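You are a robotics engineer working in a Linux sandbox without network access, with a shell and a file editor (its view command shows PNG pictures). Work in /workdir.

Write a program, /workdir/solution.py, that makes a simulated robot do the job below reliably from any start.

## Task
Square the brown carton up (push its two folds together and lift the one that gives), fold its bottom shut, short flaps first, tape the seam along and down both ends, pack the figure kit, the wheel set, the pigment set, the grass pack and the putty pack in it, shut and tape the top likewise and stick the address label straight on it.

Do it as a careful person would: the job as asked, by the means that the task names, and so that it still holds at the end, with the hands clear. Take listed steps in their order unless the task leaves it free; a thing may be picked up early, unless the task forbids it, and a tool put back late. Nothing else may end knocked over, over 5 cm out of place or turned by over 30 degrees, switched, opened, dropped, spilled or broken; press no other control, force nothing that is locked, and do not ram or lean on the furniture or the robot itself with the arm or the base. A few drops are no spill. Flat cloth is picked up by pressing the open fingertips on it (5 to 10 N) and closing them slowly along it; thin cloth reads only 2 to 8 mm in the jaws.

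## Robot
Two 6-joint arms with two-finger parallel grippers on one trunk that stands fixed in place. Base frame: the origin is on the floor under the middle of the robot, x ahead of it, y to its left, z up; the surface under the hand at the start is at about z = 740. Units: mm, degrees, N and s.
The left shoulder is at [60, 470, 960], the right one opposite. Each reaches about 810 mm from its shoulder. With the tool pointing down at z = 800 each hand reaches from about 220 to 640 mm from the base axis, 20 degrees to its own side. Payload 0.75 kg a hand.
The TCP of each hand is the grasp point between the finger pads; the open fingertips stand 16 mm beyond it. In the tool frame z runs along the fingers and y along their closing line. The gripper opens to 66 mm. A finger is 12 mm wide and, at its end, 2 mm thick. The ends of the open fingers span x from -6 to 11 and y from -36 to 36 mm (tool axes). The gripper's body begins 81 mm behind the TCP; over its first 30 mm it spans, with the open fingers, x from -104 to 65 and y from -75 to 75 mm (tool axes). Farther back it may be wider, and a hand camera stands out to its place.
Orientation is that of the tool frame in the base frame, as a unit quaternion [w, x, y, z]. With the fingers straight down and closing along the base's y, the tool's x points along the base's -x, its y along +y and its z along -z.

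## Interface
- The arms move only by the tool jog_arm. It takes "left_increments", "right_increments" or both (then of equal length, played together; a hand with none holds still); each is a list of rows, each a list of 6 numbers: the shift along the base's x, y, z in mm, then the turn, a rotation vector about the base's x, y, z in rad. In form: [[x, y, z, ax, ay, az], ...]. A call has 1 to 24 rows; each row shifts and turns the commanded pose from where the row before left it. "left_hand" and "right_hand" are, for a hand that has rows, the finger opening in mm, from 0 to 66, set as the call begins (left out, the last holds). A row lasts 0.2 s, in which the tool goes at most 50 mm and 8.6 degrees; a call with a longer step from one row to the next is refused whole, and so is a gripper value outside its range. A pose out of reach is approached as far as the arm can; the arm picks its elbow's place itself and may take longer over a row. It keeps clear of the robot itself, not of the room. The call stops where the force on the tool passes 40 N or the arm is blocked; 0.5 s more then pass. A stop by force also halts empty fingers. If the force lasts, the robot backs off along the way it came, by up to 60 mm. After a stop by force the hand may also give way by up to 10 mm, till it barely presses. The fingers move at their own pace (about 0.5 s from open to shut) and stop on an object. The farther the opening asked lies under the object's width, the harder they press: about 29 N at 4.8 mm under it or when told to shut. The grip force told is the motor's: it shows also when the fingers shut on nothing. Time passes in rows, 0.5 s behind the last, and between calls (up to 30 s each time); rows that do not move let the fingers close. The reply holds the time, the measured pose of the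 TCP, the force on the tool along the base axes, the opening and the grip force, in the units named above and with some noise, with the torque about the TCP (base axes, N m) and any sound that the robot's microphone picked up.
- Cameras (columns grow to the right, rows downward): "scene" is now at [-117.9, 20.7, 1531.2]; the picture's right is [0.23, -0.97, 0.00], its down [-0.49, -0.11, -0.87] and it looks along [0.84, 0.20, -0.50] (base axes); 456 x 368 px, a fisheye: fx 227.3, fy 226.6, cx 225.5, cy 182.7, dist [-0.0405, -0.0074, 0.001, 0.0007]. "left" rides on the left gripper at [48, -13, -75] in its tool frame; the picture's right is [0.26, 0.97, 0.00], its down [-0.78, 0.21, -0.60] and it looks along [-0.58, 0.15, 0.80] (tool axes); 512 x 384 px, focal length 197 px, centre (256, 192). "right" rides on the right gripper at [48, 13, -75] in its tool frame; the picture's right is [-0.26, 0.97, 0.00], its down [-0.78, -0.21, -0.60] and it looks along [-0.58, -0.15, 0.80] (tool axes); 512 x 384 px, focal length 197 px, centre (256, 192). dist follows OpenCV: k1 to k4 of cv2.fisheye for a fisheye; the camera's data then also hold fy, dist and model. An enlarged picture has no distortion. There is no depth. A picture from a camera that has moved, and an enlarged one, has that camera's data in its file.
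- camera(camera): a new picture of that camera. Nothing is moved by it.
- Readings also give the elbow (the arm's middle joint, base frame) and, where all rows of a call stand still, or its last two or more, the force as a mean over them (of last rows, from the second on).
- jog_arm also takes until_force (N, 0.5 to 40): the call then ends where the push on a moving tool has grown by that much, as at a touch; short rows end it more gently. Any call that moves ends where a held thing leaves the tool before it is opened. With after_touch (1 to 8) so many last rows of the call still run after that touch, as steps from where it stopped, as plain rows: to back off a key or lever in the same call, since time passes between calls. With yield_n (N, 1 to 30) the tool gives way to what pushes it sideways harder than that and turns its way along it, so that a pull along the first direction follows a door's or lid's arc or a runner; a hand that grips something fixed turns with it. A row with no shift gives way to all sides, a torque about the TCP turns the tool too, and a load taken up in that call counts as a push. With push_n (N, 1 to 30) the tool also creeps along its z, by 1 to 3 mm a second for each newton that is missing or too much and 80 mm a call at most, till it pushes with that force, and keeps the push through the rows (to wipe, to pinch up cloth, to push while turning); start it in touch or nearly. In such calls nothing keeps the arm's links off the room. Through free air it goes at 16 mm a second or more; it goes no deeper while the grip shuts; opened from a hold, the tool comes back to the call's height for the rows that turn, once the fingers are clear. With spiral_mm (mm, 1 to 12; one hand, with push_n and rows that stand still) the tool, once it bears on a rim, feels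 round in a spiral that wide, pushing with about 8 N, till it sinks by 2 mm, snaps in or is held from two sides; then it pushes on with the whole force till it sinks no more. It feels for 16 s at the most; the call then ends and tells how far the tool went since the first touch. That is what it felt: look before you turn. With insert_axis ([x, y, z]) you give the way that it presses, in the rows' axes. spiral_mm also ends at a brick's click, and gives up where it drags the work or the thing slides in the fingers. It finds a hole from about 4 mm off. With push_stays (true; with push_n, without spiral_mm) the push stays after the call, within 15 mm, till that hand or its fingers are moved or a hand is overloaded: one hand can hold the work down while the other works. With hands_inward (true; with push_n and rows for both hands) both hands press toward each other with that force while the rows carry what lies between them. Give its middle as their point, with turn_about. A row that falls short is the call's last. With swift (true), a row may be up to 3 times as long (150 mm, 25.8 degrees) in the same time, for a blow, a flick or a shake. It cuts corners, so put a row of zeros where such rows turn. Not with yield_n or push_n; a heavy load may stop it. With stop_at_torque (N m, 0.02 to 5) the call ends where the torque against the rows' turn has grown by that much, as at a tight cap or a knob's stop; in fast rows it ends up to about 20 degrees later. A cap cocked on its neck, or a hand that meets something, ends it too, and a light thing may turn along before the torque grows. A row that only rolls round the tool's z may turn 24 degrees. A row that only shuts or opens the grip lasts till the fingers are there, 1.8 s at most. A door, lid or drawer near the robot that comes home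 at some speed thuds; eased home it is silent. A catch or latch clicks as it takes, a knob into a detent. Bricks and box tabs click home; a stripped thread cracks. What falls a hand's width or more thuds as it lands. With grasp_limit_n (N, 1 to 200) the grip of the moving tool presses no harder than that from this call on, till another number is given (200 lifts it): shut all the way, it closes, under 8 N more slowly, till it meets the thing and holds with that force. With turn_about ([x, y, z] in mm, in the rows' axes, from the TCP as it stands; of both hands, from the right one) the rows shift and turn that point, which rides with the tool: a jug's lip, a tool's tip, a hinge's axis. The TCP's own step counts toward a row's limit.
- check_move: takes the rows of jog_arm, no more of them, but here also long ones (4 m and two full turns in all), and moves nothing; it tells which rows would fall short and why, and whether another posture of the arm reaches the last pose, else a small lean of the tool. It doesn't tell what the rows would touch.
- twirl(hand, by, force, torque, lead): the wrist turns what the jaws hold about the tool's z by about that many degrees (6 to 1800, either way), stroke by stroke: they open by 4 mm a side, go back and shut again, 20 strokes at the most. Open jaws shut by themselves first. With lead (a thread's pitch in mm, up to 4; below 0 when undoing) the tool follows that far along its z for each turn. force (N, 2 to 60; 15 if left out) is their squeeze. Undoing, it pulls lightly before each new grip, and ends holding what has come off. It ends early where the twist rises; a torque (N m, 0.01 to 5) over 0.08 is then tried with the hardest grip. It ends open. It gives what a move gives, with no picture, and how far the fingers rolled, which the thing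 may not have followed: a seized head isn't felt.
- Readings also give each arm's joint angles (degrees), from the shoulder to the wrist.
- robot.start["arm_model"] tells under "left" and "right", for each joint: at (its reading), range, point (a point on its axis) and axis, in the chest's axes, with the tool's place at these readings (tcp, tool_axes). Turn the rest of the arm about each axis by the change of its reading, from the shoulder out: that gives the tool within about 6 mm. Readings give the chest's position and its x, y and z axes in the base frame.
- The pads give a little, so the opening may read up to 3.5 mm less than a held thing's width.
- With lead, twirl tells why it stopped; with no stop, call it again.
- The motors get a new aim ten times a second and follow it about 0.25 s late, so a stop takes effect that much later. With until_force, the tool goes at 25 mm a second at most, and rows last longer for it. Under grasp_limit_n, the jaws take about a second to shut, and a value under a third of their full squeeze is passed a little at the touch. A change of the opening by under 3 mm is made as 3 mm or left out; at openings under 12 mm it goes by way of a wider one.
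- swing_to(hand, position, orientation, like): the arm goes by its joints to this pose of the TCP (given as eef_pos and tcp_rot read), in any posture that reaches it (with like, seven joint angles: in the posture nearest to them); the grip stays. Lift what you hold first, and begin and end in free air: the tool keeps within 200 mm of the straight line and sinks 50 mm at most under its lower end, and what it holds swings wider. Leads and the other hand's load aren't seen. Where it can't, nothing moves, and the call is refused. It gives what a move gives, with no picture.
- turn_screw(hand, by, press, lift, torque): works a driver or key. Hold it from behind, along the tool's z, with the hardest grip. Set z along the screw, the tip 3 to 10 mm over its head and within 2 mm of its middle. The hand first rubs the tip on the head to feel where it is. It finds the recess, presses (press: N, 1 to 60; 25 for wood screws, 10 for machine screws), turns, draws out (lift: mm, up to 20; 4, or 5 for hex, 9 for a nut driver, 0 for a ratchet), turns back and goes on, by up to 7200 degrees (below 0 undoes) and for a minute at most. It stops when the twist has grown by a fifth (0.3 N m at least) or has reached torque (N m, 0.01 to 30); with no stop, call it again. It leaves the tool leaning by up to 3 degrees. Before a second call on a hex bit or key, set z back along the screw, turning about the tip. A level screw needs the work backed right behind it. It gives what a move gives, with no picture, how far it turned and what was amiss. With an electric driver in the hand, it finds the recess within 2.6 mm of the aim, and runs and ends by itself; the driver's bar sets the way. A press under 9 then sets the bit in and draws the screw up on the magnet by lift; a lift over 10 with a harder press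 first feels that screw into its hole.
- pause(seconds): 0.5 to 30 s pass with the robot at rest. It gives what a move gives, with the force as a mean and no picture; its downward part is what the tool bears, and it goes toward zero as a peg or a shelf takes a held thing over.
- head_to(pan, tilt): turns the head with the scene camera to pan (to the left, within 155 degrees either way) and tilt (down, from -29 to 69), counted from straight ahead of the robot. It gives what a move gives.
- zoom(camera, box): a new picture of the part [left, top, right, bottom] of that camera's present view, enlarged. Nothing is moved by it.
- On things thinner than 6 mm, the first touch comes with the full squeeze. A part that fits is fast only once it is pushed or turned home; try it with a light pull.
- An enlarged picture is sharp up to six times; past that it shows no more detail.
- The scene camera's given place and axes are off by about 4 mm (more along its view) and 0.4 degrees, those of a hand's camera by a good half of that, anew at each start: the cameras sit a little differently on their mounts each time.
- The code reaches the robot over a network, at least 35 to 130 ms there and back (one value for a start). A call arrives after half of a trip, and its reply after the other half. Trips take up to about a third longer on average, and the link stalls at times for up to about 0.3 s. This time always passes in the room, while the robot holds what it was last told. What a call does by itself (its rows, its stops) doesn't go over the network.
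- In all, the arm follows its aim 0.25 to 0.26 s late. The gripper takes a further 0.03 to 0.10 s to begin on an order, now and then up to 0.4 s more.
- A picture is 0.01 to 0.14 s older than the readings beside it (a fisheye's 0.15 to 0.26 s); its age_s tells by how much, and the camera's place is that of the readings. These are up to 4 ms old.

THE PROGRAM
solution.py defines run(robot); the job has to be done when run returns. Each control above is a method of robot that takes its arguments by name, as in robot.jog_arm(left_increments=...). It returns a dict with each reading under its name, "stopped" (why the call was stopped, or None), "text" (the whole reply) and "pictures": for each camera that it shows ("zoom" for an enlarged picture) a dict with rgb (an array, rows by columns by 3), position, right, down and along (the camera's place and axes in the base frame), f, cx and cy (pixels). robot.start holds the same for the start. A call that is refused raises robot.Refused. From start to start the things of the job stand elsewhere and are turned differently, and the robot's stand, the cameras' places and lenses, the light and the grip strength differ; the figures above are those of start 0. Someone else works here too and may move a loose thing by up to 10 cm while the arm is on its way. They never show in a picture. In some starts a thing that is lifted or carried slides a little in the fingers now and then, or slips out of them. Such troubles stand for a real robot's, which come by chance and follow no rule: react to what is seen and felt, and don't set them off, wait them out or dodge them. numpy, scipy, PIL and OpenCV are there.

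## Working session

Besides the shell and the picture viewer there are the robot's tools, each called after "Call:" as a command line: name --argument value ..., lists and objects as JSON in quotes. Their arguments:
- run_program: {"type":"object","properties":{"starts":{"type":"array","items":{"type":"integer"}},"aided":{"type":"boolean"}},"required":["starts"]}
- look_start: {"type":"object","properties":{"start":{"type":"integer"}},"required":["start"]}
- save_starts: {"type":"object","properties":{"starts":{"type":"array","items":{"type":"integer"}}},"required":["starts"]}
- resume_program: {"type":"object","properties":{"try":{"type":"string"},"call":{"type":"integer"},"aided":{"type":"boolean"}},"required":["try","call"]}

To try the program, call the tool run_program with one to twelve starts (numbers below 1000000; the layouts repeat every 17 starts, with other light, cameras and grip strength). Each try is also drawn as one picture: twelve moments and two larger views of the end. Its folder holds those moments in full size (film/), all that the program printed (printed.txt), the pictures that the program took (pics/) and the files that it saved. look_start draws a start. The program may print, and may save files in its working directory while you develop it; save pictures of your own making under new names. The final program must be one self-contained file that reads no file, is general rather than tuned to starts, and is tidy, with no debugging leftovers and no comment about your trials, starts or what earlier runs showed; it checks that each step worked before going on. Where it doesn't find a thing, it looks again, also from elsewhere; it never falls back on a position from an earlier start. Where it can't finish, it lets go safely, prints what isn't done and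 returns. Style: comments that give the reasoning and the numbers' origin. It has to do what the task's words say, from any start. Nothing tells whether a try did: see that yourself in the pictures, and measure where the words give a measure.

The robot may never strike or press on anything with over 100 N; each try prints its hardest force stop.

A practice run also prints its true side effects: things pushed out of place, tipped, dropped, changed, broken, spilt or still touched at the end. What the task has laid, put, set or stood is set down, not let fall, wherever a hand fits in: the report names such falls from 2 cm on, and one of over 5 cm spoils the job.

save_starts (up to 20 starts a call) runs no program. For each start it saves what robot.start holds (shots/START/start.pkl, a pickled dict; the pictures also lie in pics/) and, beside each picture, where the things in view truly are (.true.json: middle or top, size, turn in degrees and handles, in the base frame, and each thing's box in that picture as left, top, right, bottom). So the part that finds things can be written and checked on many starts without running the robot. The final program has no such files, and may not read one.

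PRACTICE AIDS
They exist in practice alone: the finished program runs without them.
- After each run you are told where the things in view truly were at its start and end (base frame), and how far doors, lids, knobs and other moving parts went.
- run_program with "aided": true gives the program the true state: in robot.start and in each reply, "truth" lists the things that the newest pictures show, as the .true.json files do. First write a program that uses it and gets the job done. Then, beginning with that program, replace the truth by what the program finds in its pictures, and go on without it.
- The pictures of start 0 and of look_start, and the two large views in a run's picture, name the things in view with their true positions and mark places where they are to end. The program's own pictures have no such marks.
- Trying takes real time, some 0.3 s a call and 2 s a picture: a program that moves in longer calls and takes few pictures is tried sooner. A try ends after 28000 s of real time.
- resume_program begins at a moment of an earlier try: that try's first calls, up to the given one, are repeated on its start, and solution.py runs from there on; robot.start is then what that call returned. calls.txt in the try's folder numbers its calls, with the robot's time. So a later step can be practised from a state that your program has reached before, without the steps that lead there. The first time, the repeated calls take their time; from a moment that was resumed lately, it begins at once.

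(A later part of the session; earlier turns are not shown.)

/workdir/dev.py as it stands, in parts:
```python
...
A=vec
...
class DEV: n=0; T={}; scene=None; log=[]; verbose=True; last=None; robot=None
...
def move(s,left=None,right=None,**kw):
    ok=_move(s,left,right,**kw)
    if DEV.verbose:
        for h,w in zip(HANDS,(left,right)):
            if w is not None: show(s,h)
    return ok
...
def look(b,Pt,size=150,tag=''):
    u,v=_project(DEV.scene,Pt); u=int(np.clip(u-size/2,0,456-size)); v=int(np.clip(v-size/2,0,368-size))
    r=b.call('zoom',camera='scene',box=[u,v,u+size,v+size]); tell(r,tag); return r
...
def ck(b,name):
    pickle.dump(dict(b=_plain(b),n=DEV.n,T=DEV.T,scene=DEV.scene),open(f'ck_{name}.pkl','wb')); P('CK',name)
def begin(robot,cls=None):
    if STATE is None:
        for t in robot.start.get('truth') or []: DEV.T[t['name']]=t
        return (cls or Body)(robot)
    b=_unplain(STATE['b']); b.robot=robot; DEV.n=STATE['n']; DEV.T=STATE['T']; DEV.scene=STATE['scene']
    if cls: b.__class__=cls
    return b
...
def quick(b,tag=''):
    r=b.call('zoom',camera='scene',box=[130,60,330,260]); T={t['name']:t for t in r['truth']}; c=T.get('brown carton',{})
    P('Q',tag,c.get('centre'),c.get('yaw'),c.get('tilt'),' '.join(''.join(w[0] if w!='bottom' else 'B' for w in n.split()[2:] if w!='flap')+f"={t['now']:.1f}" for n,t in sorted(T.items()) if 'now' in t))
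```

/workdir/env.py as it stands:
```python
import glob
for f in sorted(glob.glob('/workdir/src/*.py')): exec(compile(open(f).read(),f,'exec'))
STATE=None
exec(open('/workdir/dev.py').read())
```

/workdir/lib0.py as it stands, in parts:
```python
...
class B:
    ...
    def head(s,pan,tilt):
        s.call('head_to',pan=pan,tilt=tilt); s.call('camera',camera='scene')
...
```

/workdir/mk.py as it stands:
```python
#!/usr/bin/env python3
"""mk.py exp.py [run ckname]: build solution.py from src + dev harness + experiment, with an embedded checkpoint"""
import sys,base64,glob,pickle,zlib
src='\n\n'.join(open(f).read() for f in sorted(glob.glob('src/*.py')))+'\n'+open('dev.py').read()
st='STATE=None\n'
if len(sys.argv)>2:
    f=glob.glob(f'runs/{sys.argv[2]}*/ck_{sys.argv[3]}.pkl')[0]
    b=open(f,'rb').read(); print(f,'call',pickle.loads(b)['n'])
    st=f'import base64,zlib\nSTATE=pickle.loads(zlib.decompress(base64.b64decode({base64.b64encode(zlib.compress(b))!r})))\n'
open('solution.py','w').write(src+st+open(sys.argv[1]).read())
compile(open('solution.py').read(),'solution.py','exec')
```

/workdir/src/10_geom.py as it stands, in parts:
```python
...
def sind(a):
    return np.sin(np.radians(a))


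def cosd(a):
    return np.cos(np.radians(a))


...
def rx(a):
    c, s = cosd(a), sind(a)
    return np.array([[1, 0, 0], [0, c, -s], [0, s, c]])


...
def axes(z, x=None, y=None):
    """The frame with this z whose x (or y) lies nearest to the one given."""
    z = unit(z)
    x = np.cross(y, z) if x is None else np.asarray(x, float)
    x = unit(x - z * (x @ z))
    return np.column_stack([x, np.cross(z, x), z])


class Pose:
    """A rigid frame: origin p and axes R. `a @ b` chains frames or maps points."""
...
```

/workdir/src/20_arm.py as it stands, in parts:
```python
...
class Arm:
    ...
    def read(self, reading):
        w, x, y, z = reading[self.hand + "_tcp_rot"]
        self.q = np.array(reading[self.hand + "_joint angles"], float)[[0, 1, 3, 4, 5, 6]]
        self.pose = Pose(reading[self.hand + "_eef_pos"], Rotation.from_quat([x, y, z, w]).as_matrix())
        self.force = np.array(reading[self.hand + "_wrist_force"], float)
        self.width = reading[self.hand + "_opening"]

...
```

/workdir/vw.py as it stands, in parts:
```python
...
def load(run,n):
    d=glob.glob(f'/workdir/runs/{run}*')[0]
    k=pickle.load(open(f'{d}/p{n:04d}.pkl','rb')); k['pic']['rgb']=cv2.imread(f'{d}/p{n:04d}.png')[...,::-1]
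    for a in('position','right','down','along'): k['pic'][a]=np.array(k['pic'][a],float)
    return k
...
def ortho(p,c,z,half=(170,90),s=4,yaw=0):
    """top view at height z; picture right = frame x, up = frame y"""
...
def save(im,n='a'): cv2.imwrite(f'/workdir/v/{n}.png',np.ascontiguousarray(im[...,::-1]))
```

Call:
run_program --starts '[9,10,11,12,13,14,15,16]' --aided true

```text
start 9: the program ran to its end; ended at 5 s after 8 calls; force stops 0; side effects: none; picture: runs/028_start9/film.png
truly, at the start (base frame, mm): brown carton middle [433.0, -88.0, 742.0], turned -70.0 degrees; figure kit middle [257.0, 59.0, 753.0], turned -86.0 degrees; brown carton inside top [395.0, -101.0, 818.0], turned -70.0 degrees; wheel set middle [385.0, 109.0, 755.0], turned 55.0 degrees; pigment set middle [473.0, 222.0, 757.0], turned -99.0 degrees; grass pack middle [288.0, 173.0, 752.0], turned 87.0 degrees; putty pack middle [596.0, 138.0, 754.0], turned 70.0 degrees; address label middle [589.0, -21.0, 815.0], turned -70.0 degrees; brown carton left wall middle [420.0, -55.0, 748.0], turned to 2.0 degrees (shut 90.0, open 0.0); brown carton left top flap middle [495.0, -27.0, 748.0], turned to 0.0 degrees (shut 90.0, open 0.0); brown carton left bottom flap middle [345.0, -82.0, 748.0], turned to 0.0 degrees (shut 90.0, open 0.0); brown carton front bottom flap middle [354.0, -116.0, 742.0], turned to 0.0 degrees (shut 90.0, open 0.0); brown carton front top flap middle [511.0, -59.0, 742.0], turned to 0.0 degrees (shut 90.0, open 0.0); label feeder middle [614.0, -12.0, 777.0], turned -70.0 degrees; brown carton back bottom flap middle [405.0, -257.0, 751.0], turned to 0.0 degrees (shut 90.0, open 0.0); brown carton back wall middle [484.0,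 -228.0, 751.0], turned to 178.0 degrees (shut 90.0, open 0.0)
truly, at the end (base frame, mm): brown carton middle [433.0, -88.0, 742.0], turned -70.0 degrees; figure kit middle [257.0, 59.0, 753.0], turned -86.0 degrees; brown carton inside top [395.0, -101.0, 818.0], turned -70.0 degrees; wheel set middle [385.0, 109.0, 755.0], turned 55.0 degrees; pigment set middle [473.0, 222.0, 757.0], turned -99.0 degrees; grass pack middle [288.0, 173.0, 752.0], turned 87.0 degrees; putty pack middle [596.0, 138.0, 754.0], turned 70.0 degrees; address label middle [589.0, -21.0, 815.0], turned -70.0 degrees; red tape gun middle [375.0, -471.0, 769.0], turned -4.0 degrees; brown carton back bottom flap middle [405.0, -257.0, 751.0], turned to 0.0 degrees (shut 90.0, open 0.0); brown carton back wall middle [484.0, -228.0, 751.0], turned to 178.0 degrees (shut 90.0, open 0.0); brown carton front bottom flap middle [354.0, -116.0, 742.0], turned to 0.0 degrees (shut 90.0, open 0.0)
truly, parts that move: brown carton left wall turns from 90 (shut) to 0 (open) degrees: 2 at the start, 2 to 2 on the way, 2 at the end; brown carton left top flap turns from 90 (shut) to 0 (open) degrees: 0 at the start, 0 to 0 on the way, 0 at the end; brown carton left bottom flap turns from 90 (shut) to 0 (open) degrees: 0 at the start, 0 to 0 on the way, 0 at the end; brown carton front bottom flap turns from 90 (shut) to 0 (open) degrees: 0 at the start, 0 to 0 on the way, 0 at the end; brown carton front top flap turns from 90 (shut) to 0 (open) degrees: 0 at the start, 0 to 0 on the way, 0 at the end; brown carton back bottom flap turns from 90 (shut) to 0 (open) degrees: 0 at the start, 0 to 0 on the way, 0 at the end; brown carton back wall turns from 90 (shut) to 0 (open) degrees: 178 at the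 start, 178 to 178 on the way, 178 at the end

start 10: the program ran to its end; ended at 5 s after 8 calls; force stops 0; side effects: none; picture: runs/028_start10/film.png
truly, at the start (base frame, mm): figure kit middle [381.0, 65.0, 753.0], turned -100.0 degrees; brown carton inside top [312.0, -115.0, 818.0], turned -98.0 degrees; wheel set middle [497.0, 176.0, 755.0], turned 157.0 degrees; pigment set middle [281.0, 237.0, 757.0], turned -33.0 degrees; grass pack middle [616.0, 133.0, 752.0], turned 173.0 degrees; putty pack middle [480.0, 79.0, 754.0], turned -5.0 degrees; address label middle [538.0, -34.0, 815.0], turned -87.0 degrees; brown carton left wall middle [356.0, -86.0, 748.0], turned to 2.0 degrees (shut 90.0, open 0.0); brown carton left bottom flap middle [277.0, -74.0, 748.0], turned to 0.0 degrees (shut 90.0, open 0.0); brown carton front bottom flap middle [268.0, -108.0, 742.0], turned to 0.0 degrees (shut 90.0, open 0.0); brown carton left top flap middle [435.0, -97.0, 748.0], turned to 0.0 degrees (shut 90.0, open 0.0); brown carton front top flap middle [434.0, -132.0, 742.0], turned to 0.0 degrees (shut 90.0, open 0.0); brown carton back wall middle [330.0, -269.0, 751.0], turned to 178.0 degrees (shut 90.0, open 0.0); brown carton back bottom flap middle [247.0, -257.0, 751.0], turned to 0.0 degrees (shut 90.0, open 0.0); brown carton back top flap middle [413.0, -281.0, 751.0], turned to 0.0 degrees (shut 90.0, open 0.0); label feeder middle [564.0, -32.0, 777.0], turned -87.0 degrees
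truly, at the end (base frame, mm): figure kit middle [381.0, 65.0, 753.0], turned -100.0 degrees; brown carton inside top [312.0, -115.0, 818.0], turned -98.0 degrees; wheel set middle [497.0, 176.0, 755.0], turned 157.0 degrees; pigment set middle [281.0, 237.0, 757.0], turned -33.0 degrees; grass pack middle [616.0, 133.0, 752.0], turned 173.0 degrees; putty pack middle [480.0, 79.0, 754.0], turned -5.0 degrees; address label middle [538.0, -34.0, 815.0], turned -87.0 degrees; brown carton right bottom flap middle [246.0, -292.0, 744.0], turned to -0.0 degrees (shut 90.0, open 0.0); red tape gun middle [454.0, -503.0, 769.0], turned -5.0 degrees; brown carton back wall middle [330.0, -269.0, 751.0], turned to 178.0 degrees (shut 90.0, open 0.0); brown carton back bottom flap middle [247.0, -257.0, 751.0], turned to 0.0 degrees (shut 90.0, open 0.0); brown carton back top flap middle [413.0, -281.0, 751.0], turned to 0.0 degrees (shut 90.0, open 0.0)
truly, parts that move: brown carton left wall turns from 90 (shut) to 0 (open) degrees: 2 at the start, 2 to 2 on the way, 2 at the end; brown carton left bottom flap turns from 90 (shut) to 0 (open) degrees: 0 at the start, 0 to 0 on the way, 0 at the end; brown carton front bottom flap turns from 90 (shut) to 0 (open) degrees: 0 at the start, 0 to 0 on the way, 0 at the end; brown carton left top flap turns from 90 (shut) to 0 (open) degrees: 0 at the start, 0 to 0 on the way, 0 at the end; brown carton front top flap turns from 90 (shut) to 0 (open) degrees: 0 at the start, 0 to 0 on the way, 0 at the end; brown carton back wall turns from 90 (shut) to 0 (open) degrees: 178 at the start, 178 to 178 on the way, 178 at the end; brown carton back bottom flap turns from 90 (shut) to 0 (open) degrees: 0 at the start, 0 to 0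 on the way, 0 at the end; brown carton back top flap turns from 90 (shut) to 0 (open) degrees: 0 at the start, 0 to 0 on the way, 0 at the end

start 11: the program ran to its end; ended at 4 s after 8 calls; force stops 0; side effects: none; picture: runs/028_start11/film.png
truly, at the start (base frame, mm): brown carton middle [405.0, -121.0, 742.0], turned -102.0 degrees; figure kit middle [330.0, 89.0, 753.0], turned 138.0 degrees; brown carton inside top [366.0, -113.0, 818.0], turned -102.0 degrees; wheel set middle [257.0, 185.0, 755.0], turned 4.0 degrees; pigment set middle [410.0, 255.0, 757.0], turned -94.0 degrees; grass pack middle [429.0, 128.0, 752.0], turned -166.0 degrees; putty pack middle [634.0, 90.0, 754.0], turned -168.0 degrees; address label middle [579.0, -36.0, 815.0], turned -99.0 degrees; brown carton back bottom flap middle [291.0, -250.0, 751.0], turned to 0.0 degrees (shut 90.0, open 0.0); brown carton front bottom flap middle [323.0, -103.0, 742.0], turned to 0.0 degrees (shut 90.0, open 0.0); brown carton back wall middle [373.0, -267.0, 751.0], turned to 178.0 degrees (shut 90.0, open 0.0); brown carton left bottom flap middle [334.0, -70.0, 748.0], turned to 0.0 degrees (shut 90.0, open 0.0); brown carton left wall middle [412.0, -87.0, 748.0], turned to 2.0 degrees (shut 90.0, open 0.0); brown carton back top flap middle [455.0, -285.0, 751.0], turned to 0.0 degrees (shut 90.0, open 0.0); brown carton front top flap middle [487.0, -138.0, 742.0], turned to 0.0 degrees (shut 90.0, open 0.0); brown carton left top flap middle [490.0, -103.0, 748.0], turned to 0.0 degrees (shut 90.0, open 0.0)
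truly, at the end (base frame, mm): brown carton middle [405.0, -121.0, 742.0], turned -102.0 degrees; figure kit middle [330.0, 89.0, 753.0], turned 138.0 degrees; brown carton inside top [366.0, -113.0, 818.0], turned -102.0 degrees; wheel set middle [257.0, 185.0, 755.0], turned 4.0 degrees; pigment set middle [410.0, 255.0, 757.0], turned -94.0 degrees; grass pack middle [429.0, 128.0, 752.0], turned -166.0 degrees; putty pack middle [634.0, 90.0, 754.0], turned -168.0 degrees; address label middle [579.0, -36.0, 815.0], turned -99.0 degrees; red tape gun middle [380.0, -467.0, 769.0], turned -14.0 degrees; brown carton right bottom flap middle [288.0, -285.0, 744.0], turned to -0.0 degrees (shut 90.0, open 0.0); brown carton back bottom flap middle [291.0, -250.0, 751.0], turned to 0.0 degrees (shut 90.0, open 0.0); brown carton back wall middle [373.0, -267.0, 751.0], turned to 178.0 degrees (shut 90.0, open 0.0); brown carton back top flap middle [455.0, -285.0, 751.0], turned to 0.0 degrees (shut 90.0, open 0.0)
truly, parts that move: brown carton back bottom flap turns from 90 (shut) to 0 (open) degrees: 0 at the start, 0 to 0 on the way, 0 at the end; brown carton front bottom flap turns from 90 (shut) to 0 (open) degrees: 0 at the start, 0 to 0 on the way, 0 at the end; brown carton back wall turns from 90 (shut) to 0 (open) degrees: 178 at the start, 178 to 178 on the way, 178 at the end; brown carton left bottom flap turns from 90 (shut) to 0 (open) degrees: 0 at the start, 0 to 0 on the way, 0 at the end; brown carton left wall turns from 90 (shut) to 0 (open) degrees: 2 at the start, 2 to 2 on the way, 2 at the end; brown carton back top flap turns from 90 (shut) to 0 (open) degrees: 0 at the start, 0 to 0 on the way, 0 at the end; brown carton front top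 flap turns from 90 (shut) to 0 (open) degrees: 0 at the start, 0 to 0 on the way, 0 at the end; brown carton left top flap turns from 90 (shut) to 0 (open) degrees: 0 at the start, 0 to 0 on the way, 0 at the end

start 12: the program ran to its end; ended at 5 s after 8 calls; force stops 0; side effects: none; picture: runs/028_start12/film.png
truly, at the start (base frame, mm): brown carton middle [314.0, -110.0, 742.0], turned -93.0 degrees; figure kit middle [271.0, 136.0, 753.0], turned -77.0 degrees; brown carton inside top [274.0, -108.0, 818.0], turned -93.0 degrees; wheel set middle [362.0, 69.0, 755.0], turned -110.0 degrees; pigment set middle [367.0, 155.0, 757.0], turned 10.0 degrees; grass pack middle [450.0, 55.0, 752.0], turned -116.0 degrees; putty pack middle [640.0, 121.0, 754.0], turned -11.0 degrees; address label middle [630.0, -46.0, 815.0], turned -81.0 degrees; brown carton left wall middle [315.0, -75.0, 748.0], turned to 2.0 degrees (shut 90.0, open 0.0); brown carton left top flap middle [395.0, -79.0, 748.0], turned to 0.0 degrees (shut 90.0, open 0.0); brown carton left bottom flap middle [235.0, -71.0, 748.0], turned to 0.0 degrees (shut 90.0, open 0.0); brown carton front top flap middle [397.0, -114.0, 742.0], turned to 0.0 degrees (shut 90.0, open 0.0); brown carton front bottom flap middle [230.0, -106.0, 742.0], turned to 0.0 degrees (shut 90.0, open 0.0); brown carton back bottom flap middle [222.0, -256.0, 751.0], turned to 0.0 degrees (shut 90.0, open 0.0); brown carton back wall middle [306.0, -260.0, 751.0], turned to 178.0 degrees (shut 90.0, open 0.0); brown carton back top flap middle [390.0, -264.0, 751.0], turned to 0.0 degrees (shut 90.0, open 0.0)
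truly, at the end (base frame, mm): brown carton middle [314.0, -110.0, 742.0], turned -93.0 degrees; figure kit middle [271.0, 136.0, 753.0], turned -77.0 degrees; brown carton inside top [274.0, -108.0, 818.0], turned -93.0 degrees; wheel set middle [362.0, 69.0, 755.0], turned -110.0 degrees; pigment set middle [367.0, 155.0, 757.0], turned 10.0 degrees; grass pack middle [450.0, 55.0, 752.0], turned -116.0 degrees; putty pack middle [640.0, 121.0, 754.0], turned -11.0 degrees; address label middle [630.0, -46.0, 815.0], turned -81.0 degrees; red tape gun middle [425.0, -458.0, 769.0], turned 1.0 degrees; brown carton back wall middle [306.0, -260.0, 751.0], turned to 178.0 degrees (shut 90.0, open 0.0); brown carton back bottom flap middle [222.0, -256.0, 751.0], turned to 0.0 degrees (shut 90.0, open 0.0); brown carton back top flap middle [390.0, -264.0, 751.0], turned to 0.0 degrees (shut 90.0, open 0.0)
truly, parts that move: brown carton left wall turns from 90 (shut) to 0 (open) degrees: 2 at the start, 2 to 2 on the way, 2 at the end; brown carton left top flap turns from 90 (shut) to 0 (open) degrees: 0 at the start, 0 to 0 on the way, 0 at the end; brown carton left bottom flap turns from 90 (shut) to 0 (open) degrees: 0 at the start, 0 to 0 on the way, 0 at the end; brown carton front top flap turns from 90 (shut) to 0 (open) degrees: 0 at the start, 0 to 0 on the way, 0 at the end; brown carton front bottom flap turns from 90 (shut) to 0 (open) degrees: 0 at the start, 0 to 0 on the way, 0 at the end; brown carton back bottom flap turns from 90 (shut) to 0 (open) degrees: 0 at the start, 0 to 0 on the way, 0 at the end; brown carton back wall turns from 90 (shut) to 0 (open) degrees: 178 at the start, 178 to 178 on the way, 178 at the end; brown carton back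 top flap turns from 90 (shut) to 0 (open) degrees: 0 at the start, 0 to 0 on the way, 0 at the end

start 13: the program ran to its end; ended at 5 s after 8 calls; force stops 0; side effects: none; picture: runs/028_start13/film.png
truly, at the start (base frame, mm): figure kit middle [279.0, 139.0, 753.0], turned -36.0 degrees; brown carton inside top [350.0, -148.0, 818.0], turned -118.0 degrees; wheel set middle [421.0, 245.0, 755.0], turned -142.0 degrees; pigment set middle [341.0, 44.0, 757.0], turned 156.0 degrees; grass pack middle [458.0, 70.0, 752.0], turned -113.0 degrees; putty pack middle [617.0, 85.0, 754.0], turned -105.0 degrees; address label middle [581.0, -35.0, 815.0], turned -88.0 degrees; brown carton left wall middle [402.0, -136.0, 748.0], turned to 2.0 degrees (shut 90.0, open 0.0); brown carton left bottom flap middle [331.0, -98.0, 748.0], turned to 0.0 degrees (shut 90.0, open 0.0); brown carton left top flap middle [472.0, -173.0, 748.0], turned to 0.0 degrees (shut 90.0, open 0.0); brown carton front bottom flap middle [311.0, -127.0, 742.0], turned to 0.0 degrees (shut 90.0, open 0.0); brown carton front top flap middle [459.0, -206.0, 742.0], turned to 0.0 degrees (shut 90.0, open 0.0); brown carton back wall middle [315.0, -299.0, 751.0], turned to 178.0 degrees (shut 90.0, open 0.0); brown carton back bottom flap middle [241.0, -259.0, 751.0], turned to 0.0 degrees (shut 90.0, open 0.0); brown carton back top flap middle [389.0, -338.0, 751.0], turned to 0.0 degrees (shut 90.0, open 0.0); label feeder middle [607.0, -34.0, 777.0], turned -88.0 degrees
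truly, at the end (base frame, mm): figure kit middle [279.0, 139.0, 753.0], turned -36.0 degrees; brown carton inside top [350.0, -148.0, 818.0], turned -118.0 degrees; wheel set middle [421.0, 245.0, 755.0], turned -142.0 degrees; pigment set middle [341.0, 44.0, 757.0], turned 156.0 degrees; grass pack middle [458.0, 70.0, 752.0], turned -113.0 degrees; putty pack middle [617.0, 85.0, 754.0], turned -105.0 degrees; address label middle [581.0, -35.0, 815.0], turned -88.0 degrees; red tape gun middle [395.0, -468.0, 769.0], turned -3.0 degrees; brown carton back top flap middle [389.0, -338.0, 751.0], turned to 0.0 degrees (shut 90.0, open 0.0); brown carton back wall middle [315.0, -299.0, 751.0], turned to 178.0 degrees (shut 90.0, open 0.0); brown carton back bottom flap middle [241.0, -259.0, 751.0], turned to 0.0 degrees (shut 90.0, open 0.0); brown carton front top flap middle [459.0, -206.0, 742.0], turned to 0.0 degrees (shut 90.0, open 0.0); brown carton front bottom flap middle [311.0, -127.0, 742.0], turned to 0.0 degrees (shut 90.0, open 0.0)
truly, parts that move: brown carton left wall turns from 90 (shut) to 0 (open) degrees: 2 at the start, 2 to 2 on the way, 2 at the end; brown carton left bottom flap turns from 90 (shut) to 0 (open) degrees: 0 at the start, 0 to 0 on the way, 0 at the end; brown carton left top flap turns from 90 (shut) to 0 (open) degrees: 0 at the start, 0 to 0 on the way, 0 at the end; brown carton front bottom flap turns from 90 (shut) to 0 (open) degrees: 0 at the start, 0 to 0 on the way, 0 at the end; brown carton front top flap turns from 90 (shut) to 0 (open) degrees: 0 at the start, 0 to 0 on the way, 0 at the end; brown carton back wall turns from 90 (shut) to 0 (open) degrees: 178 at the start, 178 to 178 on the way, 178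 at the end; brown carton back bottom flap turns from 90 (shut) to 0 (open) degrees: 0 at the start, 0 to 0 on the way, 0 at the end; brown carton back top flap turns from 90 (shut) to 0 (open) degrees: 0 at the start, 0 to 0 on the way, 0 at the end

start 14: the program ran to its end; ended at 5 s after 8 calls; force stops 0; side effects: none; picture: runs/028_start14/film.png
truly, at the start (base frame, mm): brown carton middle [359.0, -111.0, 742.0], turned -74.0 degrees; figure kit middle [278.0, 76.0, 753.0], turned -161.0 degrees; brown carton inside top [321.0, -122.0, 818.0], turned -74.0 degrees; wheel set middle [403.0, 176.0, 755.0], turned 91.0 degrees; pigment set middle [259.0, 215.0, 757.0], turned -80.0 degrees; grass pack middle [504.0, 273.0, 752.0], turned -68.0 degrees; putty pack middle [518.0, 166.0, 754.0], turned 85.0 degrees; address label middle [537.0, 12.0, 815.0], turned -79.0 degrees; brown carton left bottom flap middle [273.0, -100.0, 748.0], turned to 0.0 degrees (shut 90.0, open 0.0); brown carton front bottom flap middle [279.0, -135.0, 742.0], turned to 0.0 degrees (shut 90.0, open 0.0); brown carton left wall middle [350.0, -78.0, 748.0], turned to 2.0 degrees (shut 90.0, open 0.0); brown carton back bottom flap middle [321.0, -279.0, 751.0], turned to 0.0 degrees (shut 90.0, open 0.0); brown carton back wall middle [401.0, -255.0, 751.0], turned to 178.0 degrees (shut 90.0, open 0.0); brown carton left top flap middle [426.0, -55.0, 748.0], turned to 0.0 degrees (shut 90.0, open 0.0); brown carton front top flap middle [440.0, -88.0, 742.0], turned to 0.0 degrees (shut 90.0, open 0.0); brown carton back top flap middle [482.0, -232.0, 751.0], turned to 0.0 degrees (shut 90.0, open 0.0)
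truly, at the end (base frame, mm): brown carton middle [359.0, -111.0, 742.0], turned -74.0 degrees; figure kit middle [278.0, 76.0, 753.0], turned -161.0 degrees; brown carton inside top [321.0, -122.0, 818.0], turned -74.0 degrees; wheel set middle [403.0, 176.0, 755.0], turned 91.0 degrees; pigment set middle [259.0, 215.0, 757.0], turned -80.0 degrees; grass pack middle [504.0, 273.0, 752.0], turned -68.0 degrees; putty pack middle [518.0, 166.0, 754.0], turned 85.0 degrees; address label middle [537.0, 12.0, 815.0], turned -79.0 degrees; red tape gun middle [352.0, -452.0, 769.0], turned -4.0 degrees; brown carton back bottom flap middle [321.0, -279.0, 751.0], turned to 0.0 degrees (shut 90.0, open 0.0); brown carton back wall middle [401.0, -255.0, 751.0], turned to 178.0 degrees (shut 90.0, open 0.0); brown carton back top flap middle [482.0, -232.0, 751.0], turned to 0.0 degrees (shut 90.0, open 0.0); brown carton front bottom flap middle [279.0, -135.0, 742.0], turned to 0.0 degrees (shut 90.0, open 0.0); carton leaflet middle [662.0, -361.0, 873.0], turned -98.0 degrees
truly, parts that move: brown carton left bottom flap turns from 90 (shut) to 0 (open) degrees: 0 at the start, 0 to 0 on the way, 0 at the end; brown carton front bottom flap turns from 90 (shut) to 0 (open) degrees: 0 at the start, 0 to 0 on the way, 0 at the end; brown carton left wall turns from 90 (shut) to 0 (open) degrees: 2 at the start, 2 to 2 on the way, 2 at the end; brown carton back bottom flap turns from 90 (shut) to 0 (open) degrees: 0 at the start, 0 to 0 on the way, 0 at the end; brown carton back wall turns from 90 (shut) to 0 (open) degrees: 178 at the start, 178 to 178 on the way, 178 at the end; brown carton left top flap turns from 90 (shut) to 0 (open) degrees: 0 at the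 start, 0 to 0 on the way, 0 at the end; brown carton front top flap turns from 90 (shut) to 0 (open) degrees: 0 at the start, 0 to 0 on the way, 0 at the end; brown carton back top flap turns from 90 (shut) to 0 (open) degrees: 0 at the start, 0 to 0 on the way, 0 at the end

start 15: the program ran to its end; ended at 5 s after 8 calls; force stops 0; side effects: none; picture: runs/028_start15/film.png
truly, at the start (base frame, mm): brown carton middle [304.0, -99.0, 742.0], turned -83.0 degrees; figure kit middle [253.0, 132.0, 753.0], turned -163.0 degrees; brown carton inside top [265.0, -104.0, 818.0], turned -83.0 degrees; wheel set middle [395.0, 213.0, 755.0], turned -154.0 degrees; pigment set middle [538.0, 81.0, 757.0], turned -78.0 degrees; grass pack middle [608.0, 181.0, 752.0], turned 179.0 degrees; putty pack middle [384.0, 87.0, 754.0], turned 74.0 degrees; address label middle [576.0, -65.0, 815.0], turned -90.0 degrees; brown carton left top flap middle [380.0, -55.0, 748.0], turned to 0.0 degrees (shut 90.0, open 0.0); brown carton left wall middle [300.0, -64.0, 748.0], turned to 2.0 degrees (shut 90.0, open 0.0); brown carton back wall middle [322.0, -248.0, 751.0], turned to 178.0 degrees (shut 90.0, open 0.0); brown carton back top flap middle [405.0, -238.0, 751.0], turned to 0.0 degrees (shut 90.0, open 0.0); brown carton back bottom flap middle [238.0, -258.0, 751.0], turned to 0.0 degrees (shut 90.0, open 0.0); brown carton left bottom flap middle [221.0, -73.0, 748.0], turned to 0.0 degrees (shut 90.0, open 0.0); brown carton front top flap middle [388.0, -89.0, 742.0], turned to 0.0 degrees (shut 90.0, open 0.0); brown carton front bottom flap middle [221.0, -109.0, 742.0], turned to 0.0 degrees (shut 90.0, open 0.0)
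truly, at the end (base frame, mm): brown carton middle [304.0, -99.0, 742.0], turned -83.0 degrees; figure kit middle [253.0, 132.0, 753.0], turned -163.0 degrees; brown carton inside top [265.0, -104.0, 818.0], turned -83.0 degrees; wheel set middle [395.0, 213.0, 755.0], turned -154.0 degrees; pigment set middle [538.0, 81.0, 757.0], turned -78.0 degrees; grass pack middle [608.0, 181.0, 752.0], turned 179.0 degrees; putty pack middle [384.0, 87.0, 754.0], turned 74.0 degrees; address label middle [576.0, -65.0, 815.0], turned -90.0 degrees; red tape gun middle [406.0, -499.0, 769.0], turned -17.0 degrees; brown carton right bottom flap middle [246.0, -292.0, 744.0], turned to -0.0 degrees (shut 90.0, open 0.0); brown carton back bottom flap middle [238.0, -258.0, 751.0], turned to 0.0 degrees (shut 90.0, open 0.0); brown carton back wall middle [322.0, -248.0, 751.0], turned to 178.0 degrees (shut 90.0, open 0.0); brown carton back top flap middle [405.0, -238.0, 751.0], turned to 0.0 degrees (shut 90.0, open 0.0)
truly, parts that move: brown carton left top flap turns from 90 (shut) to 0 (open) degrees: 0 at the start, 0 to 0 on the way, 0 at the end; brown carton left wall turns from 90 (shut) to 0 (open) degrees: 2 at the start, 2 to 2 on the way, 2 at the end; brown carton back wall turns from 90 (shut) to 0 (open) degrees: 178 at the start, 178 to 178 on the way, 178 at the end; brown carton back top flap turns from 90 (shut) to 0 (open) degrees: 0 at the start, 0 to 0 on the way, 0 at the end; brown carton back bottom flap turns from 90 (shut) to 0 (open) degrees: 0 at the start, 0 to 0 on the way, 0 at the end; brown carton left bottom flap turns from 90 (shut) to 0 (open) degrees: 0 at the start, 0 to 0 on the way, 0 at the end; brown carton front top flap turns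 from 90 (shut) to 0 (open) degrees: 0 at the start, 0 to 0 on the way, 0 at the end; brown carton front bottom flap turns from 90 (shut) to 0 (open) degrees: 0 at the start, 0 to 0 on the way, 0 at the end

start 16: the program ran to its end; ended at 6 s after 8 calls; force stops 0; side effects: none; picture: runs/028_start16/film.png
truly, at the start (base frame, mm): figure kit middle [242.0, 119.0, 753.0], turned -99.0 degrees; brown carton inside top [348.0, -84.0, 818.0], turned -89.0 degrees; wheel set middle [432.0, 258.0, 755.0], turned -81.0 degrees; pigment set middle [372.0, 104.0, 757.0], turned 86.0 degrees; grass pack middle [616.0, 116.0, 752.0], turned 179.0 degrees; putty pack middle [470.0, 131.0, 754.0], turned -125.0 degrees; address label middle [549.0, 0.0, 815.0], turned -97.0 degrees; brown carton left bottom flap middle [307.0, -50.0, 748.0], turned to 0.0 degrees (shut 90.0, open 0.0); brown carton front bottom flap middle [304.0, -85.0, 742.0], turned to 0.0 degrees (shut 90.0, open 0.0); brown carton left wall middle [387.0, -49.0, 748.0], turned to 2.0 degrees (shut 90.0, open 0.0); brown carton back bottom flap middle [307.0, -235.0, 751.0], turned to 0.0 degrees (shut 90.0, open 0.0); brown carton back wall middle [391.0, -234.0, 751.0], turned to 178.0 degrees (shut 90.0, open 0.0); brown carton left top flap middle [467.0, -47.0, 748.0], turned to 0.0 degrees (shut 90.0, open 0.0); brown carton front top flap middle [471.0, -82.0, 742.0], turned to 0.0 degrees (shut 90.0, open 0.0); brown carton back top flap middle [474.0, -232.0, 751.0], turned to 0.0 degrees (shut 90.0, open 0.0); label feeder middle [575.0, -4.0, 777.0], turned -97.0 degrees
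truly, at the end (base frame, mm): figure kit middle [242.0, 119.0, 753.0], turned -99.0 degrees; brown carton inside top [348.0, -84.0, 818.0], turned -89.0 degrees; wheel set middle [432.0, 258.0, 755.0], turned -81.0 degrees; pigment set middle [372.0, 104.0, 757.0], turned 86.0 degrees; grass pack middle [616.0, 116.0, 752.0], turned 179.0 degrees; putty pack middle [470.0, 131.0, 754.0], turned -125.0 degrees; address label middle [549.0, 0.0, 815.0], turned -97.0 degrees; red tape gun middle [353.0, -432.0, 769.0], turned -3.0 degrees; brown carton right bottom flap middle [311.0, -270.0, 744.0], turned to -0.0 degrees (shut 90.0, open 0.0); brown carton back bottom flap middle [307.0, -235.0, 751.0], turned to 0.0 degrees (shut 90.0, open 0.0); brown carton back wall middle [391.0, -234.0, 751.0], turned to 178.0 degrees (shut 90.0, open 0.0); brown carton back top flap middle [474.0, -232.0, 751.0], turned to 0.0 degrees (shut 90.0, open 0.0)
truly, parts that move: brown carton left bottom flap turns from 90 (shut) to 0 (open) degrees: 0 at the start, 0 to 0 on the way, 0 at the end; brown carton front bottom flap turns from 90 (shut) to 0 (open) degrees: 0 at the start, 0 to 0 on the way, 0 at the end; brown carton left wall turns from 90 (shut) to 0 (open) degrees: 2 at the start, 2 to 2 on the way, 2 at the end; brown carton back bottom flap turns from 90 (shut) to 0 (open) degrees: 0 at the start, 0 to 0 on the way, 0 at the end; brown carton back wall turns from 90 (shut) to 0 (open) degrees: 178 at the start, 178 to 178 on the way, 178 at the end; brown carton left top flap turns from 90 (shut) to 0 (open) degrees: 0 at the start, 0 to 0 on the way, 0 at the end; brown carton front top flap turns from 90 (shut) to 0 (open) degrees: 0 at the start, 0 to 0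 on the way, 0 at the end; brown carton back top flap turns from 90 (shut) to 0 (open) degrees: 0 at the start, 0 to 0 on the way, 0 at the end
```

```bash
cd /workdir
python3 - <<'E'
exec(open('/workdir/vw.py').read())
ims=[]
for s in range(17):
    run=f'027_start{s}/' if s<9 else f'028_start{s}/'
    d=glob.glob(f'runs/{run}')[0]; fs=sorted(glob.glob(d+'p*.pkl'))
    k=load(run[:-1]+'/' if 0 else run[:-1],int(fs[1][-8:-4])) if s!=1 else None
    if k is None:
        k=pickle.load(open(fs[1],'rb')); k['pic']['rgb']=cv2.imread(fs[1][:-3]+'png')[...,::-1]
    im=ortho(k['pic'],(430,-170),750,half=(500,300),s=.42,yaw=-90)
    for y in range(-600,301,200):
        for x in range(200,701,200): cv2.circle(im,(int((-170-y+500)*.42),int((430-x+300)*.42)),2,(0,255,0),-1)
    cv2.putText(im,str(s),(30,50),0,.7,(255,0,255),2); ims.append(im)
ims+=[ims[0]*0]*3
save(np.vstack([np.hstack(ims[i:i+4]) for i in range(0,20,4)]))
E
```

```text
(no output)
```

View /workdir/v/a.png

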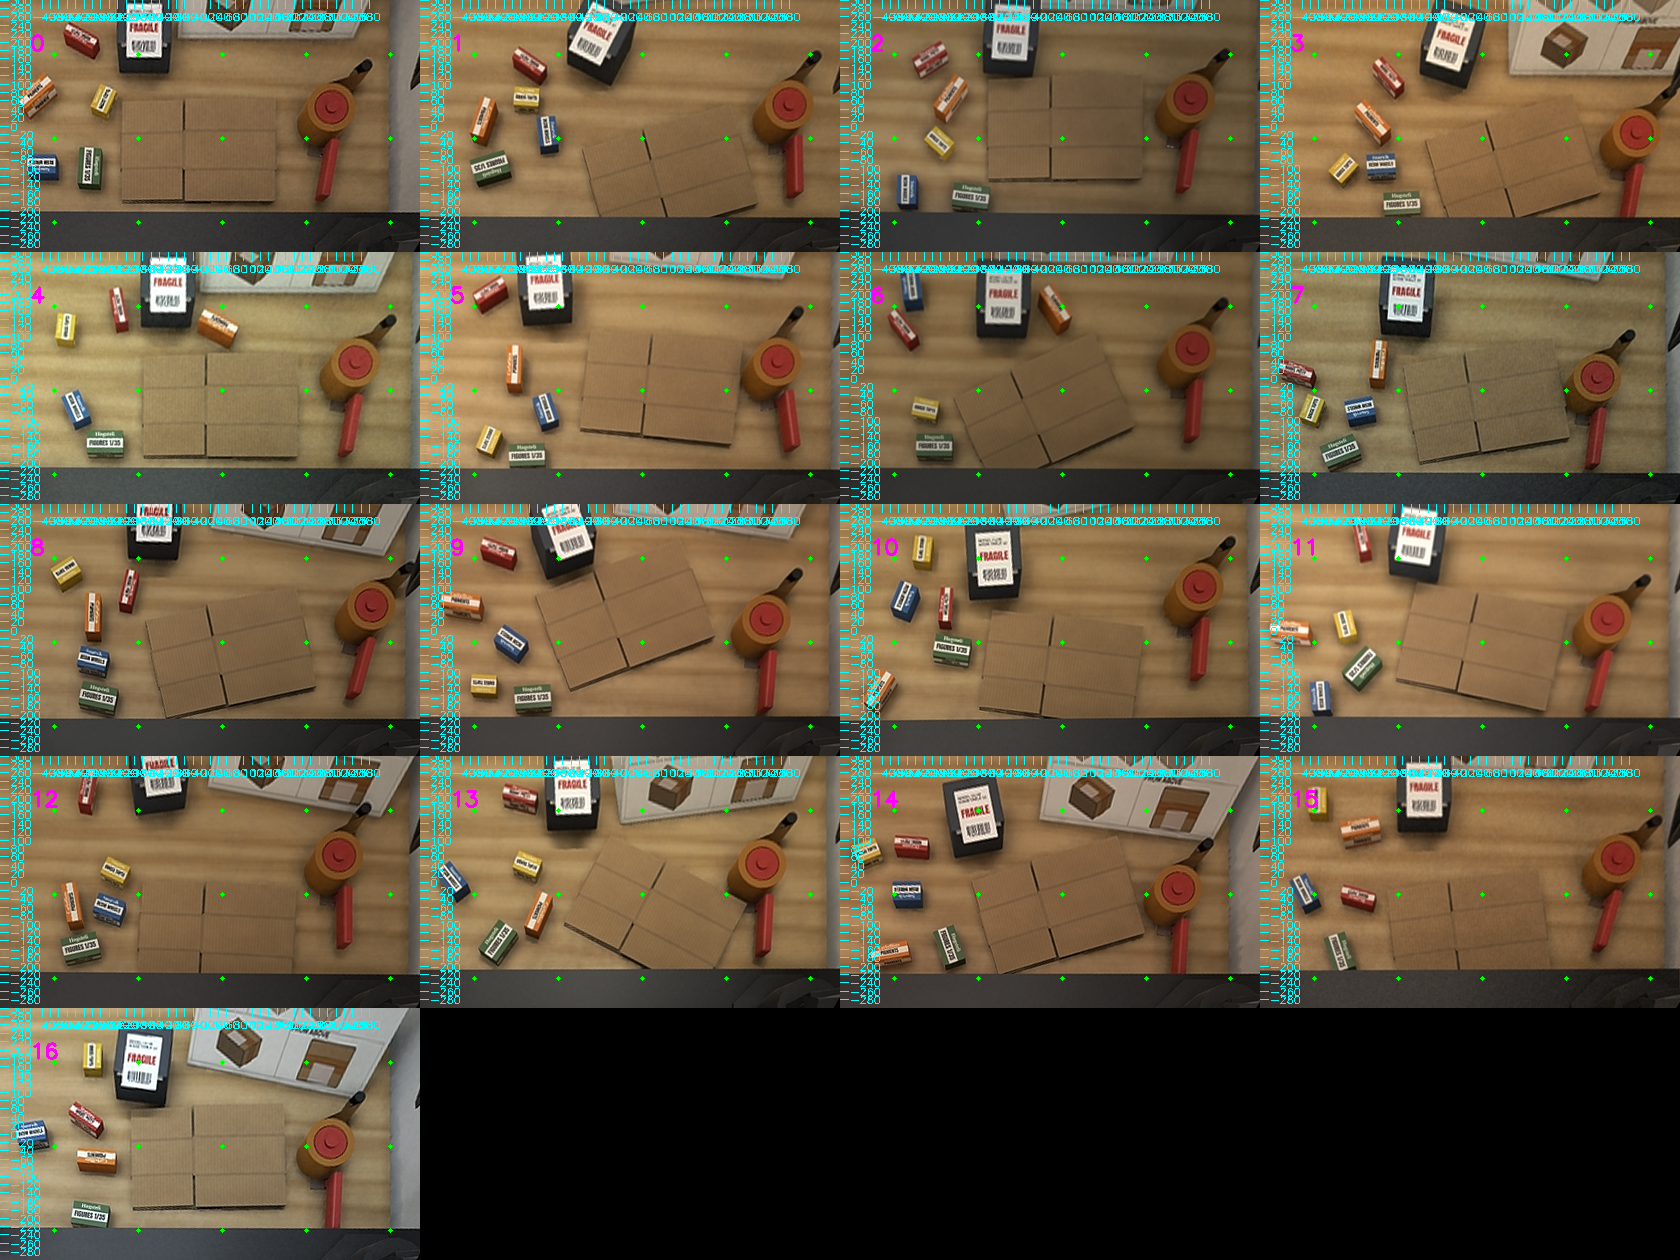

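```bash
cd /workdir
cat > e1.py <<'E'
def fing(pt,R,side,w=66):
    return Pose(A(*pt)-R@A(2.5,w/2*side,16),R)
def run(robot):
    b=begin(robot); L,R=b.arm['left'],b.arm['right']; DEV.verbose=False
    RR=axes(-Z,y=Y)
    l=lambda y,z,a=12,w=66: fing((365,y,z),rx(-a)@RR,1,w); r=lambda y,z,a=12: fing((365,y,z),rx(a)@RR,-1)
    zl,zr=739.3+3.5,740.8+9.5
    b.move(left=l(57,zl),right=r(-340,zr),speed=3)
    b.move(left=l(30,zl),right=r(-312,zr),speed=4); quick(b,'sq')
    b.move(left=l(30,zl,22),right=r(-312,zr+20,22),speed=2,spin=1); quick(b,'lift')
    def arc(th,pre,dy=0,a=12): return r(-175+dy-(150-pre)*cosd(th),zr-5.2+(150-pre)*sind(th),a)
    b.move(left=l(34,zl,22),right=arc(15,10,0,22),speed=3); quick(b,'15')
    for w in (55,44,33,22,11,0):
        b.move(left=l(36,zl,22,w),right=arc(15,8,0,22),speed=3,grip={'left':w}); 
    quick(b,'closed'); look(b,A(365,-140,790),150)
    DEV.verbose=True
    for th,dy in ((30,-10),(45,-30),(60,-50),(75,-70)):
        b.move(left=l(38+dy,zl,22,0),right=arc(th,10,dy,22-th/7.5),speed=6); quick(b,str(th)); 
    look(b,A(365,-140,790),150)
    ck(b,'75')
    b.move(left=[l(0,zl+10,22,0),l(60,900,10,0)],right=[arc(75,14,-70),arc(90,16,-70)],speed=10); quick(b,'90')
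    ck(b,'90'); look(b,A(365,-140,790),150)
    b.move(right=arc(90,-30,-70),speed=5); quick(b,'up')
    b.move(right=arc(90,-60,-150),speed=10); quick(b,'up');  look(b,A(365,-140,790),150)
E
python3 mk.py e1.py 025 a
```

```text
runs/025_start0/ck_a.pkl call 9
```

Call:
resume_program --try "025_start0" --call 9 --aided true

```text
start 0: the program ran to its end; ended at 44 s after 32 calls; force stops 0; side effects: none; picture: runs/029_start0/film.png
truly, at the start (base frame, mm): brown carton middle [365.0, -65.0, 742.0], turned -90.0 degrees; figure kit middle [318.0, 117.0, 753.0], turned 177.0 degrees; brown carton inside top [325.0, -65.0, 818.0], turned -90.0 degrees; wheel set middle [320.0, 228.0, 755.0], turned 90.0 degrees; pigment set middle [486.0, 243.0, 757.0], turned -48.0 degrees; grass pack middle [476.0, 85.0, 752.0], turned -24.0 degrees; putty pack middle [620.0, 138.0, 754.0], turned 61.0 degrees; address label middle [580.0, -10.0, 815.0], turned -90.0 degrees; brown carton back bottom flap middle [281.0, -215.0, 751.0], turned to 0.0 degrees (shut 90.0, open 0.0); brown carton back wall middle [365.0, -215.0, 751.0], turned to 178.0 degrees (shut 90.0, open 0.0); brown carton front bottom flap middle [281.0, -65.0, 742.0], turned to 0.0 degrees (shut 90.0, open 0.0); brown carton left bottom flap middle [285.0, -30.0, 748.0], turned to 0.0 degrees (shut 90.0, open 0.0); brown carton left wall middle [365.0, -30.0, 748.0], turned to 2.0 degrees (shut 90.0, open 0.0); brown carton back top flap middle [449.0, -215.0, 751.0], turned to 0.0 degrees (shut 90.0, open 0.0); brown carton front top flap middle [449.0, -65.0, 742.0], turned to 0.0 degrees (shut 90.0, open 0.0); brown carton left top flap middle [445.0, -30.0, 748.0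], turned to 0.0 degrees (shut 90.0, open 0.0)
truly, at the end (base frame, mm): brown carton middle [369.0, -114.0, 742.0], turned -88.0 degrees; figure kit middle [318.0, 117.0, 753.0], turned 177.0 degrees; brown carton inside top [329.0, -115.0, 818.0], turned -88.0 degrees; wheel set middle [320.0, 228.0, 755.0], turned 90.0 degrees; pigment set middle [486.0, 243.0, 757.0], turned -48.0 degrees; grass pack middle [476.0, 85.0, 752.0], turned -24.0 degrees; putty pack middle [620.0, 138.0, 754.0], turned 61.0 degrees; address label middle [580.0, -10.0, 815.0], turned -90.0 degrees; brown carton left wall middle [368.0, -79.0, 748.0], turned to 2.0 degrees (shut 90.0, open 0.0); brown carton back wall middle [373.0, -264.0, 751.0], turned to 178.0 degrees (shut 90.0, open 0.0); brown carton left top flap middle [448.0, -77.0, 748.0], turned to 0.0 degrees (shut 90.0, open 0.0); brown carton left bottom flap middle [288.0, -82.0, 748.0], turned to 0.0 degrees (shut 90.0, open 0.0); brown carton back bottom flap middle [289.0, -267.0, 751.0], turned to 0.2 degrees (shut 90.0, open 0.0); brown carton back top flap middle [457.0, -262.0, 751.0], turned to 0.1 degrees (shut 90.0, open 0.0); brown carton front top flap middle [453.0, -112.0, 742.0], turned to 0.0 degrees (shut 90.0, open 0.0); red tape gun middle [395.0, -444.0, 769.0], turned -13.0 degrees
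truly, parts that move: brown carton back bottom flap turns from 90 (shut) to 0 (open) degrees: 0 at the start, 0 to 0.2 on the way, 0.2 at the end; brown carton back wall turns from 90 (shut) to 0 (open) degrees: 178 at the start, 172.2 to 178 on the way, 178 at the end; brown carton front bottom flap turns from 90 (shut) to 0 (open) degrees: 0 at the start, 0 to 0 on the way, 0 at the end; brown carton left bottom flap turns from 90 (shut) to 0 (open) degrees: 0 at the start, 0 to 0 on the way, 0 at the end; brown carton left wall turns from 90 (shut) to 0 (open) degrees: 2 at the start, 2 to 7.8 on the way, 2 at the end; brown carton back top flap turns from 90 (shut) to 0 (open) degrees: 0 at the start, 0 to 0.1 on the way, 0.1 at the end; brown carton front top flap turns from 90 (shut) to 0 (open) degrees: 0 at the start, 0 to 0 on the way, 0 at the end; brown carton left top flap turns from 90 (shut) to 0 (open) degrees: 0 at the start, 0 to 0 on the way, 0 at the end
```

```bash
cd /workdir && W=150 ./S 4 400 | grep -v " T "
```

```text
/workdir/runs/029_start0/
12 Q sq [370.0, -65.0, 742.0] -91.0 0 bB=0.0 bt=0.0 bw=178.0 fB=0.0 ft=0.0 lB=0.0 lt=0.0 lw=2.0
14 Q lift [372.0, -66.0, 744.0] -92.0 1 bB=0.0 bt=0.0 bw=174.3 ft=0.0 lB=0.0 lt=0.0 lw=5.7 rB=-0.0
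16 Q 15 [373.0, -65.0, 747.0] -91.0 3 bB=0.0 bt=0.0 bw=174.3 ft=0.0 lB=0.0 lt=0.0 lw=5.7 rB=-0.0
23 Q closed [372.0, -68.0, 742.0] -90.0 0 bB=0.2 bt=0.1 bw=178.0 fB=0.0 ft=0.0 lB=0.0 lt=0.0 lw=2.0
25 l [373  37 760] e [5.8 2.6 2.1] [0 0 1] F [-8 12  6] o 0.0 q [49 43 88 26 35 30]
25 r [ 367 -279  838] e [-0.8  0.9 -2.3] [0 0 0] F [-1  0 -7] o 66.0 q [ 23  12 123  26  41   4]
26 Q 30 [371.0, -75.0, 742.0] -90.0 0 bB=0.2 bt=0.1 bw=178.0 fB=0.0 ft=0.0 lB=0.0 lt=0.0 lw=2.0
27 l [372  17 760] e [4.5 2.6 2.1] [0 0 0] F [-8 12  6] o 0.0 q [50 45 83 24 37 34]
27 r [ 367 -276  868] e [-0.5  1.2 -1.1] [0 0 0] F [ 1  1 -5] o 66.0 q [ 24   9 120  20  46  11]
28 Q 45 [369.0, -94.0, 742.0] -91.0 0 bB=0.2 bt=0.1 bw=178.0 fB=0.0 ft=0.0 lB=0.0 lt=0.0 lw=2.0
29 l [372  -4 760] e [4.4 2.1 2.4] [0 0 0] F [-9 14  6] o 0.0 q [52 48 78 22 39 37]
29 r [ 368 -266  888] e [ 0.1  0.5 -1.4] [0 0 0] F [ 0  0 -7] o 66.0 q [ 27   7 117  16  51  17]
30 Q 60 [369.0, -115.0, 742.0] -91.0 0 bB=0.2 bt=0.1 bw=178.0 fB=0.0 ft=0.0 lB=0.0 lt=0.0 lw=2.0
31 l [375 -21 760] e [7.3 4.6 2.4] [0 0 1] F [-9 14  6] o 0.0 q [53 50 72 20 41 40]
31 r [ 367 -252  903] e [-0.2  0.8 -0. ] [0 0 0] F [-5 -3 -3] o 66.0 q [ 30   7 113  13  54  23]
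32 Q 75 [373.0, -132.0, 742.0] -90.0 0 bB=0.2 bt=0.1 bw=178.0 fB=0.0 ft=0.0 lB=0.0 lt=0.0 lw=2.0
33 CK 75
34 l [369  66 910] e [ 1.8  3.1 -5.6] [1 0 0] F [ 0  0 -7] o 0.0 q [50 29 78  7 66 48]
34 r [ 368 -215  902] e [0.4 0.8 0.1] [0 0 0] F [-8 -6 -1] o 66.0 q [ 35  10 109  12  54  28]
35 Q 90 [369.0, -114.0, 742.0] -88.0 0 bB=0.2 bt=0.1 bw=178.0 fB=0.0 ft=0.0 lB=0.0 lt=0.0 lw=2.0
35 CK 90
37 r [ 368 -215  945] e [ 0.1  1.1 -2.7] [0 0 0] F [ 1  0 -6] o 66.0 q [ 35   7 105  11  62  30]
38 Q up [369.0, -114.0, 742.0] -88.0 0 bB=0.2 bt=0.1 bw=178.0 fB=0.0 ft=0.0 lB=0.0 lt=0.0 lw=2.0
39 r [ 368 -295  977] e [ 0.5  0.9 -1. ] [0 0 0] F [10  6  0] o 66.0 q [ 23  -2 109  12  68  20]
40 Q up [369.0, -114.0, 742.0] -88.0 0 bB=0.2 bt=0.1 bw=178.0 ft=0.0 lB=0.0 lt=0.0 lw=2.0
```

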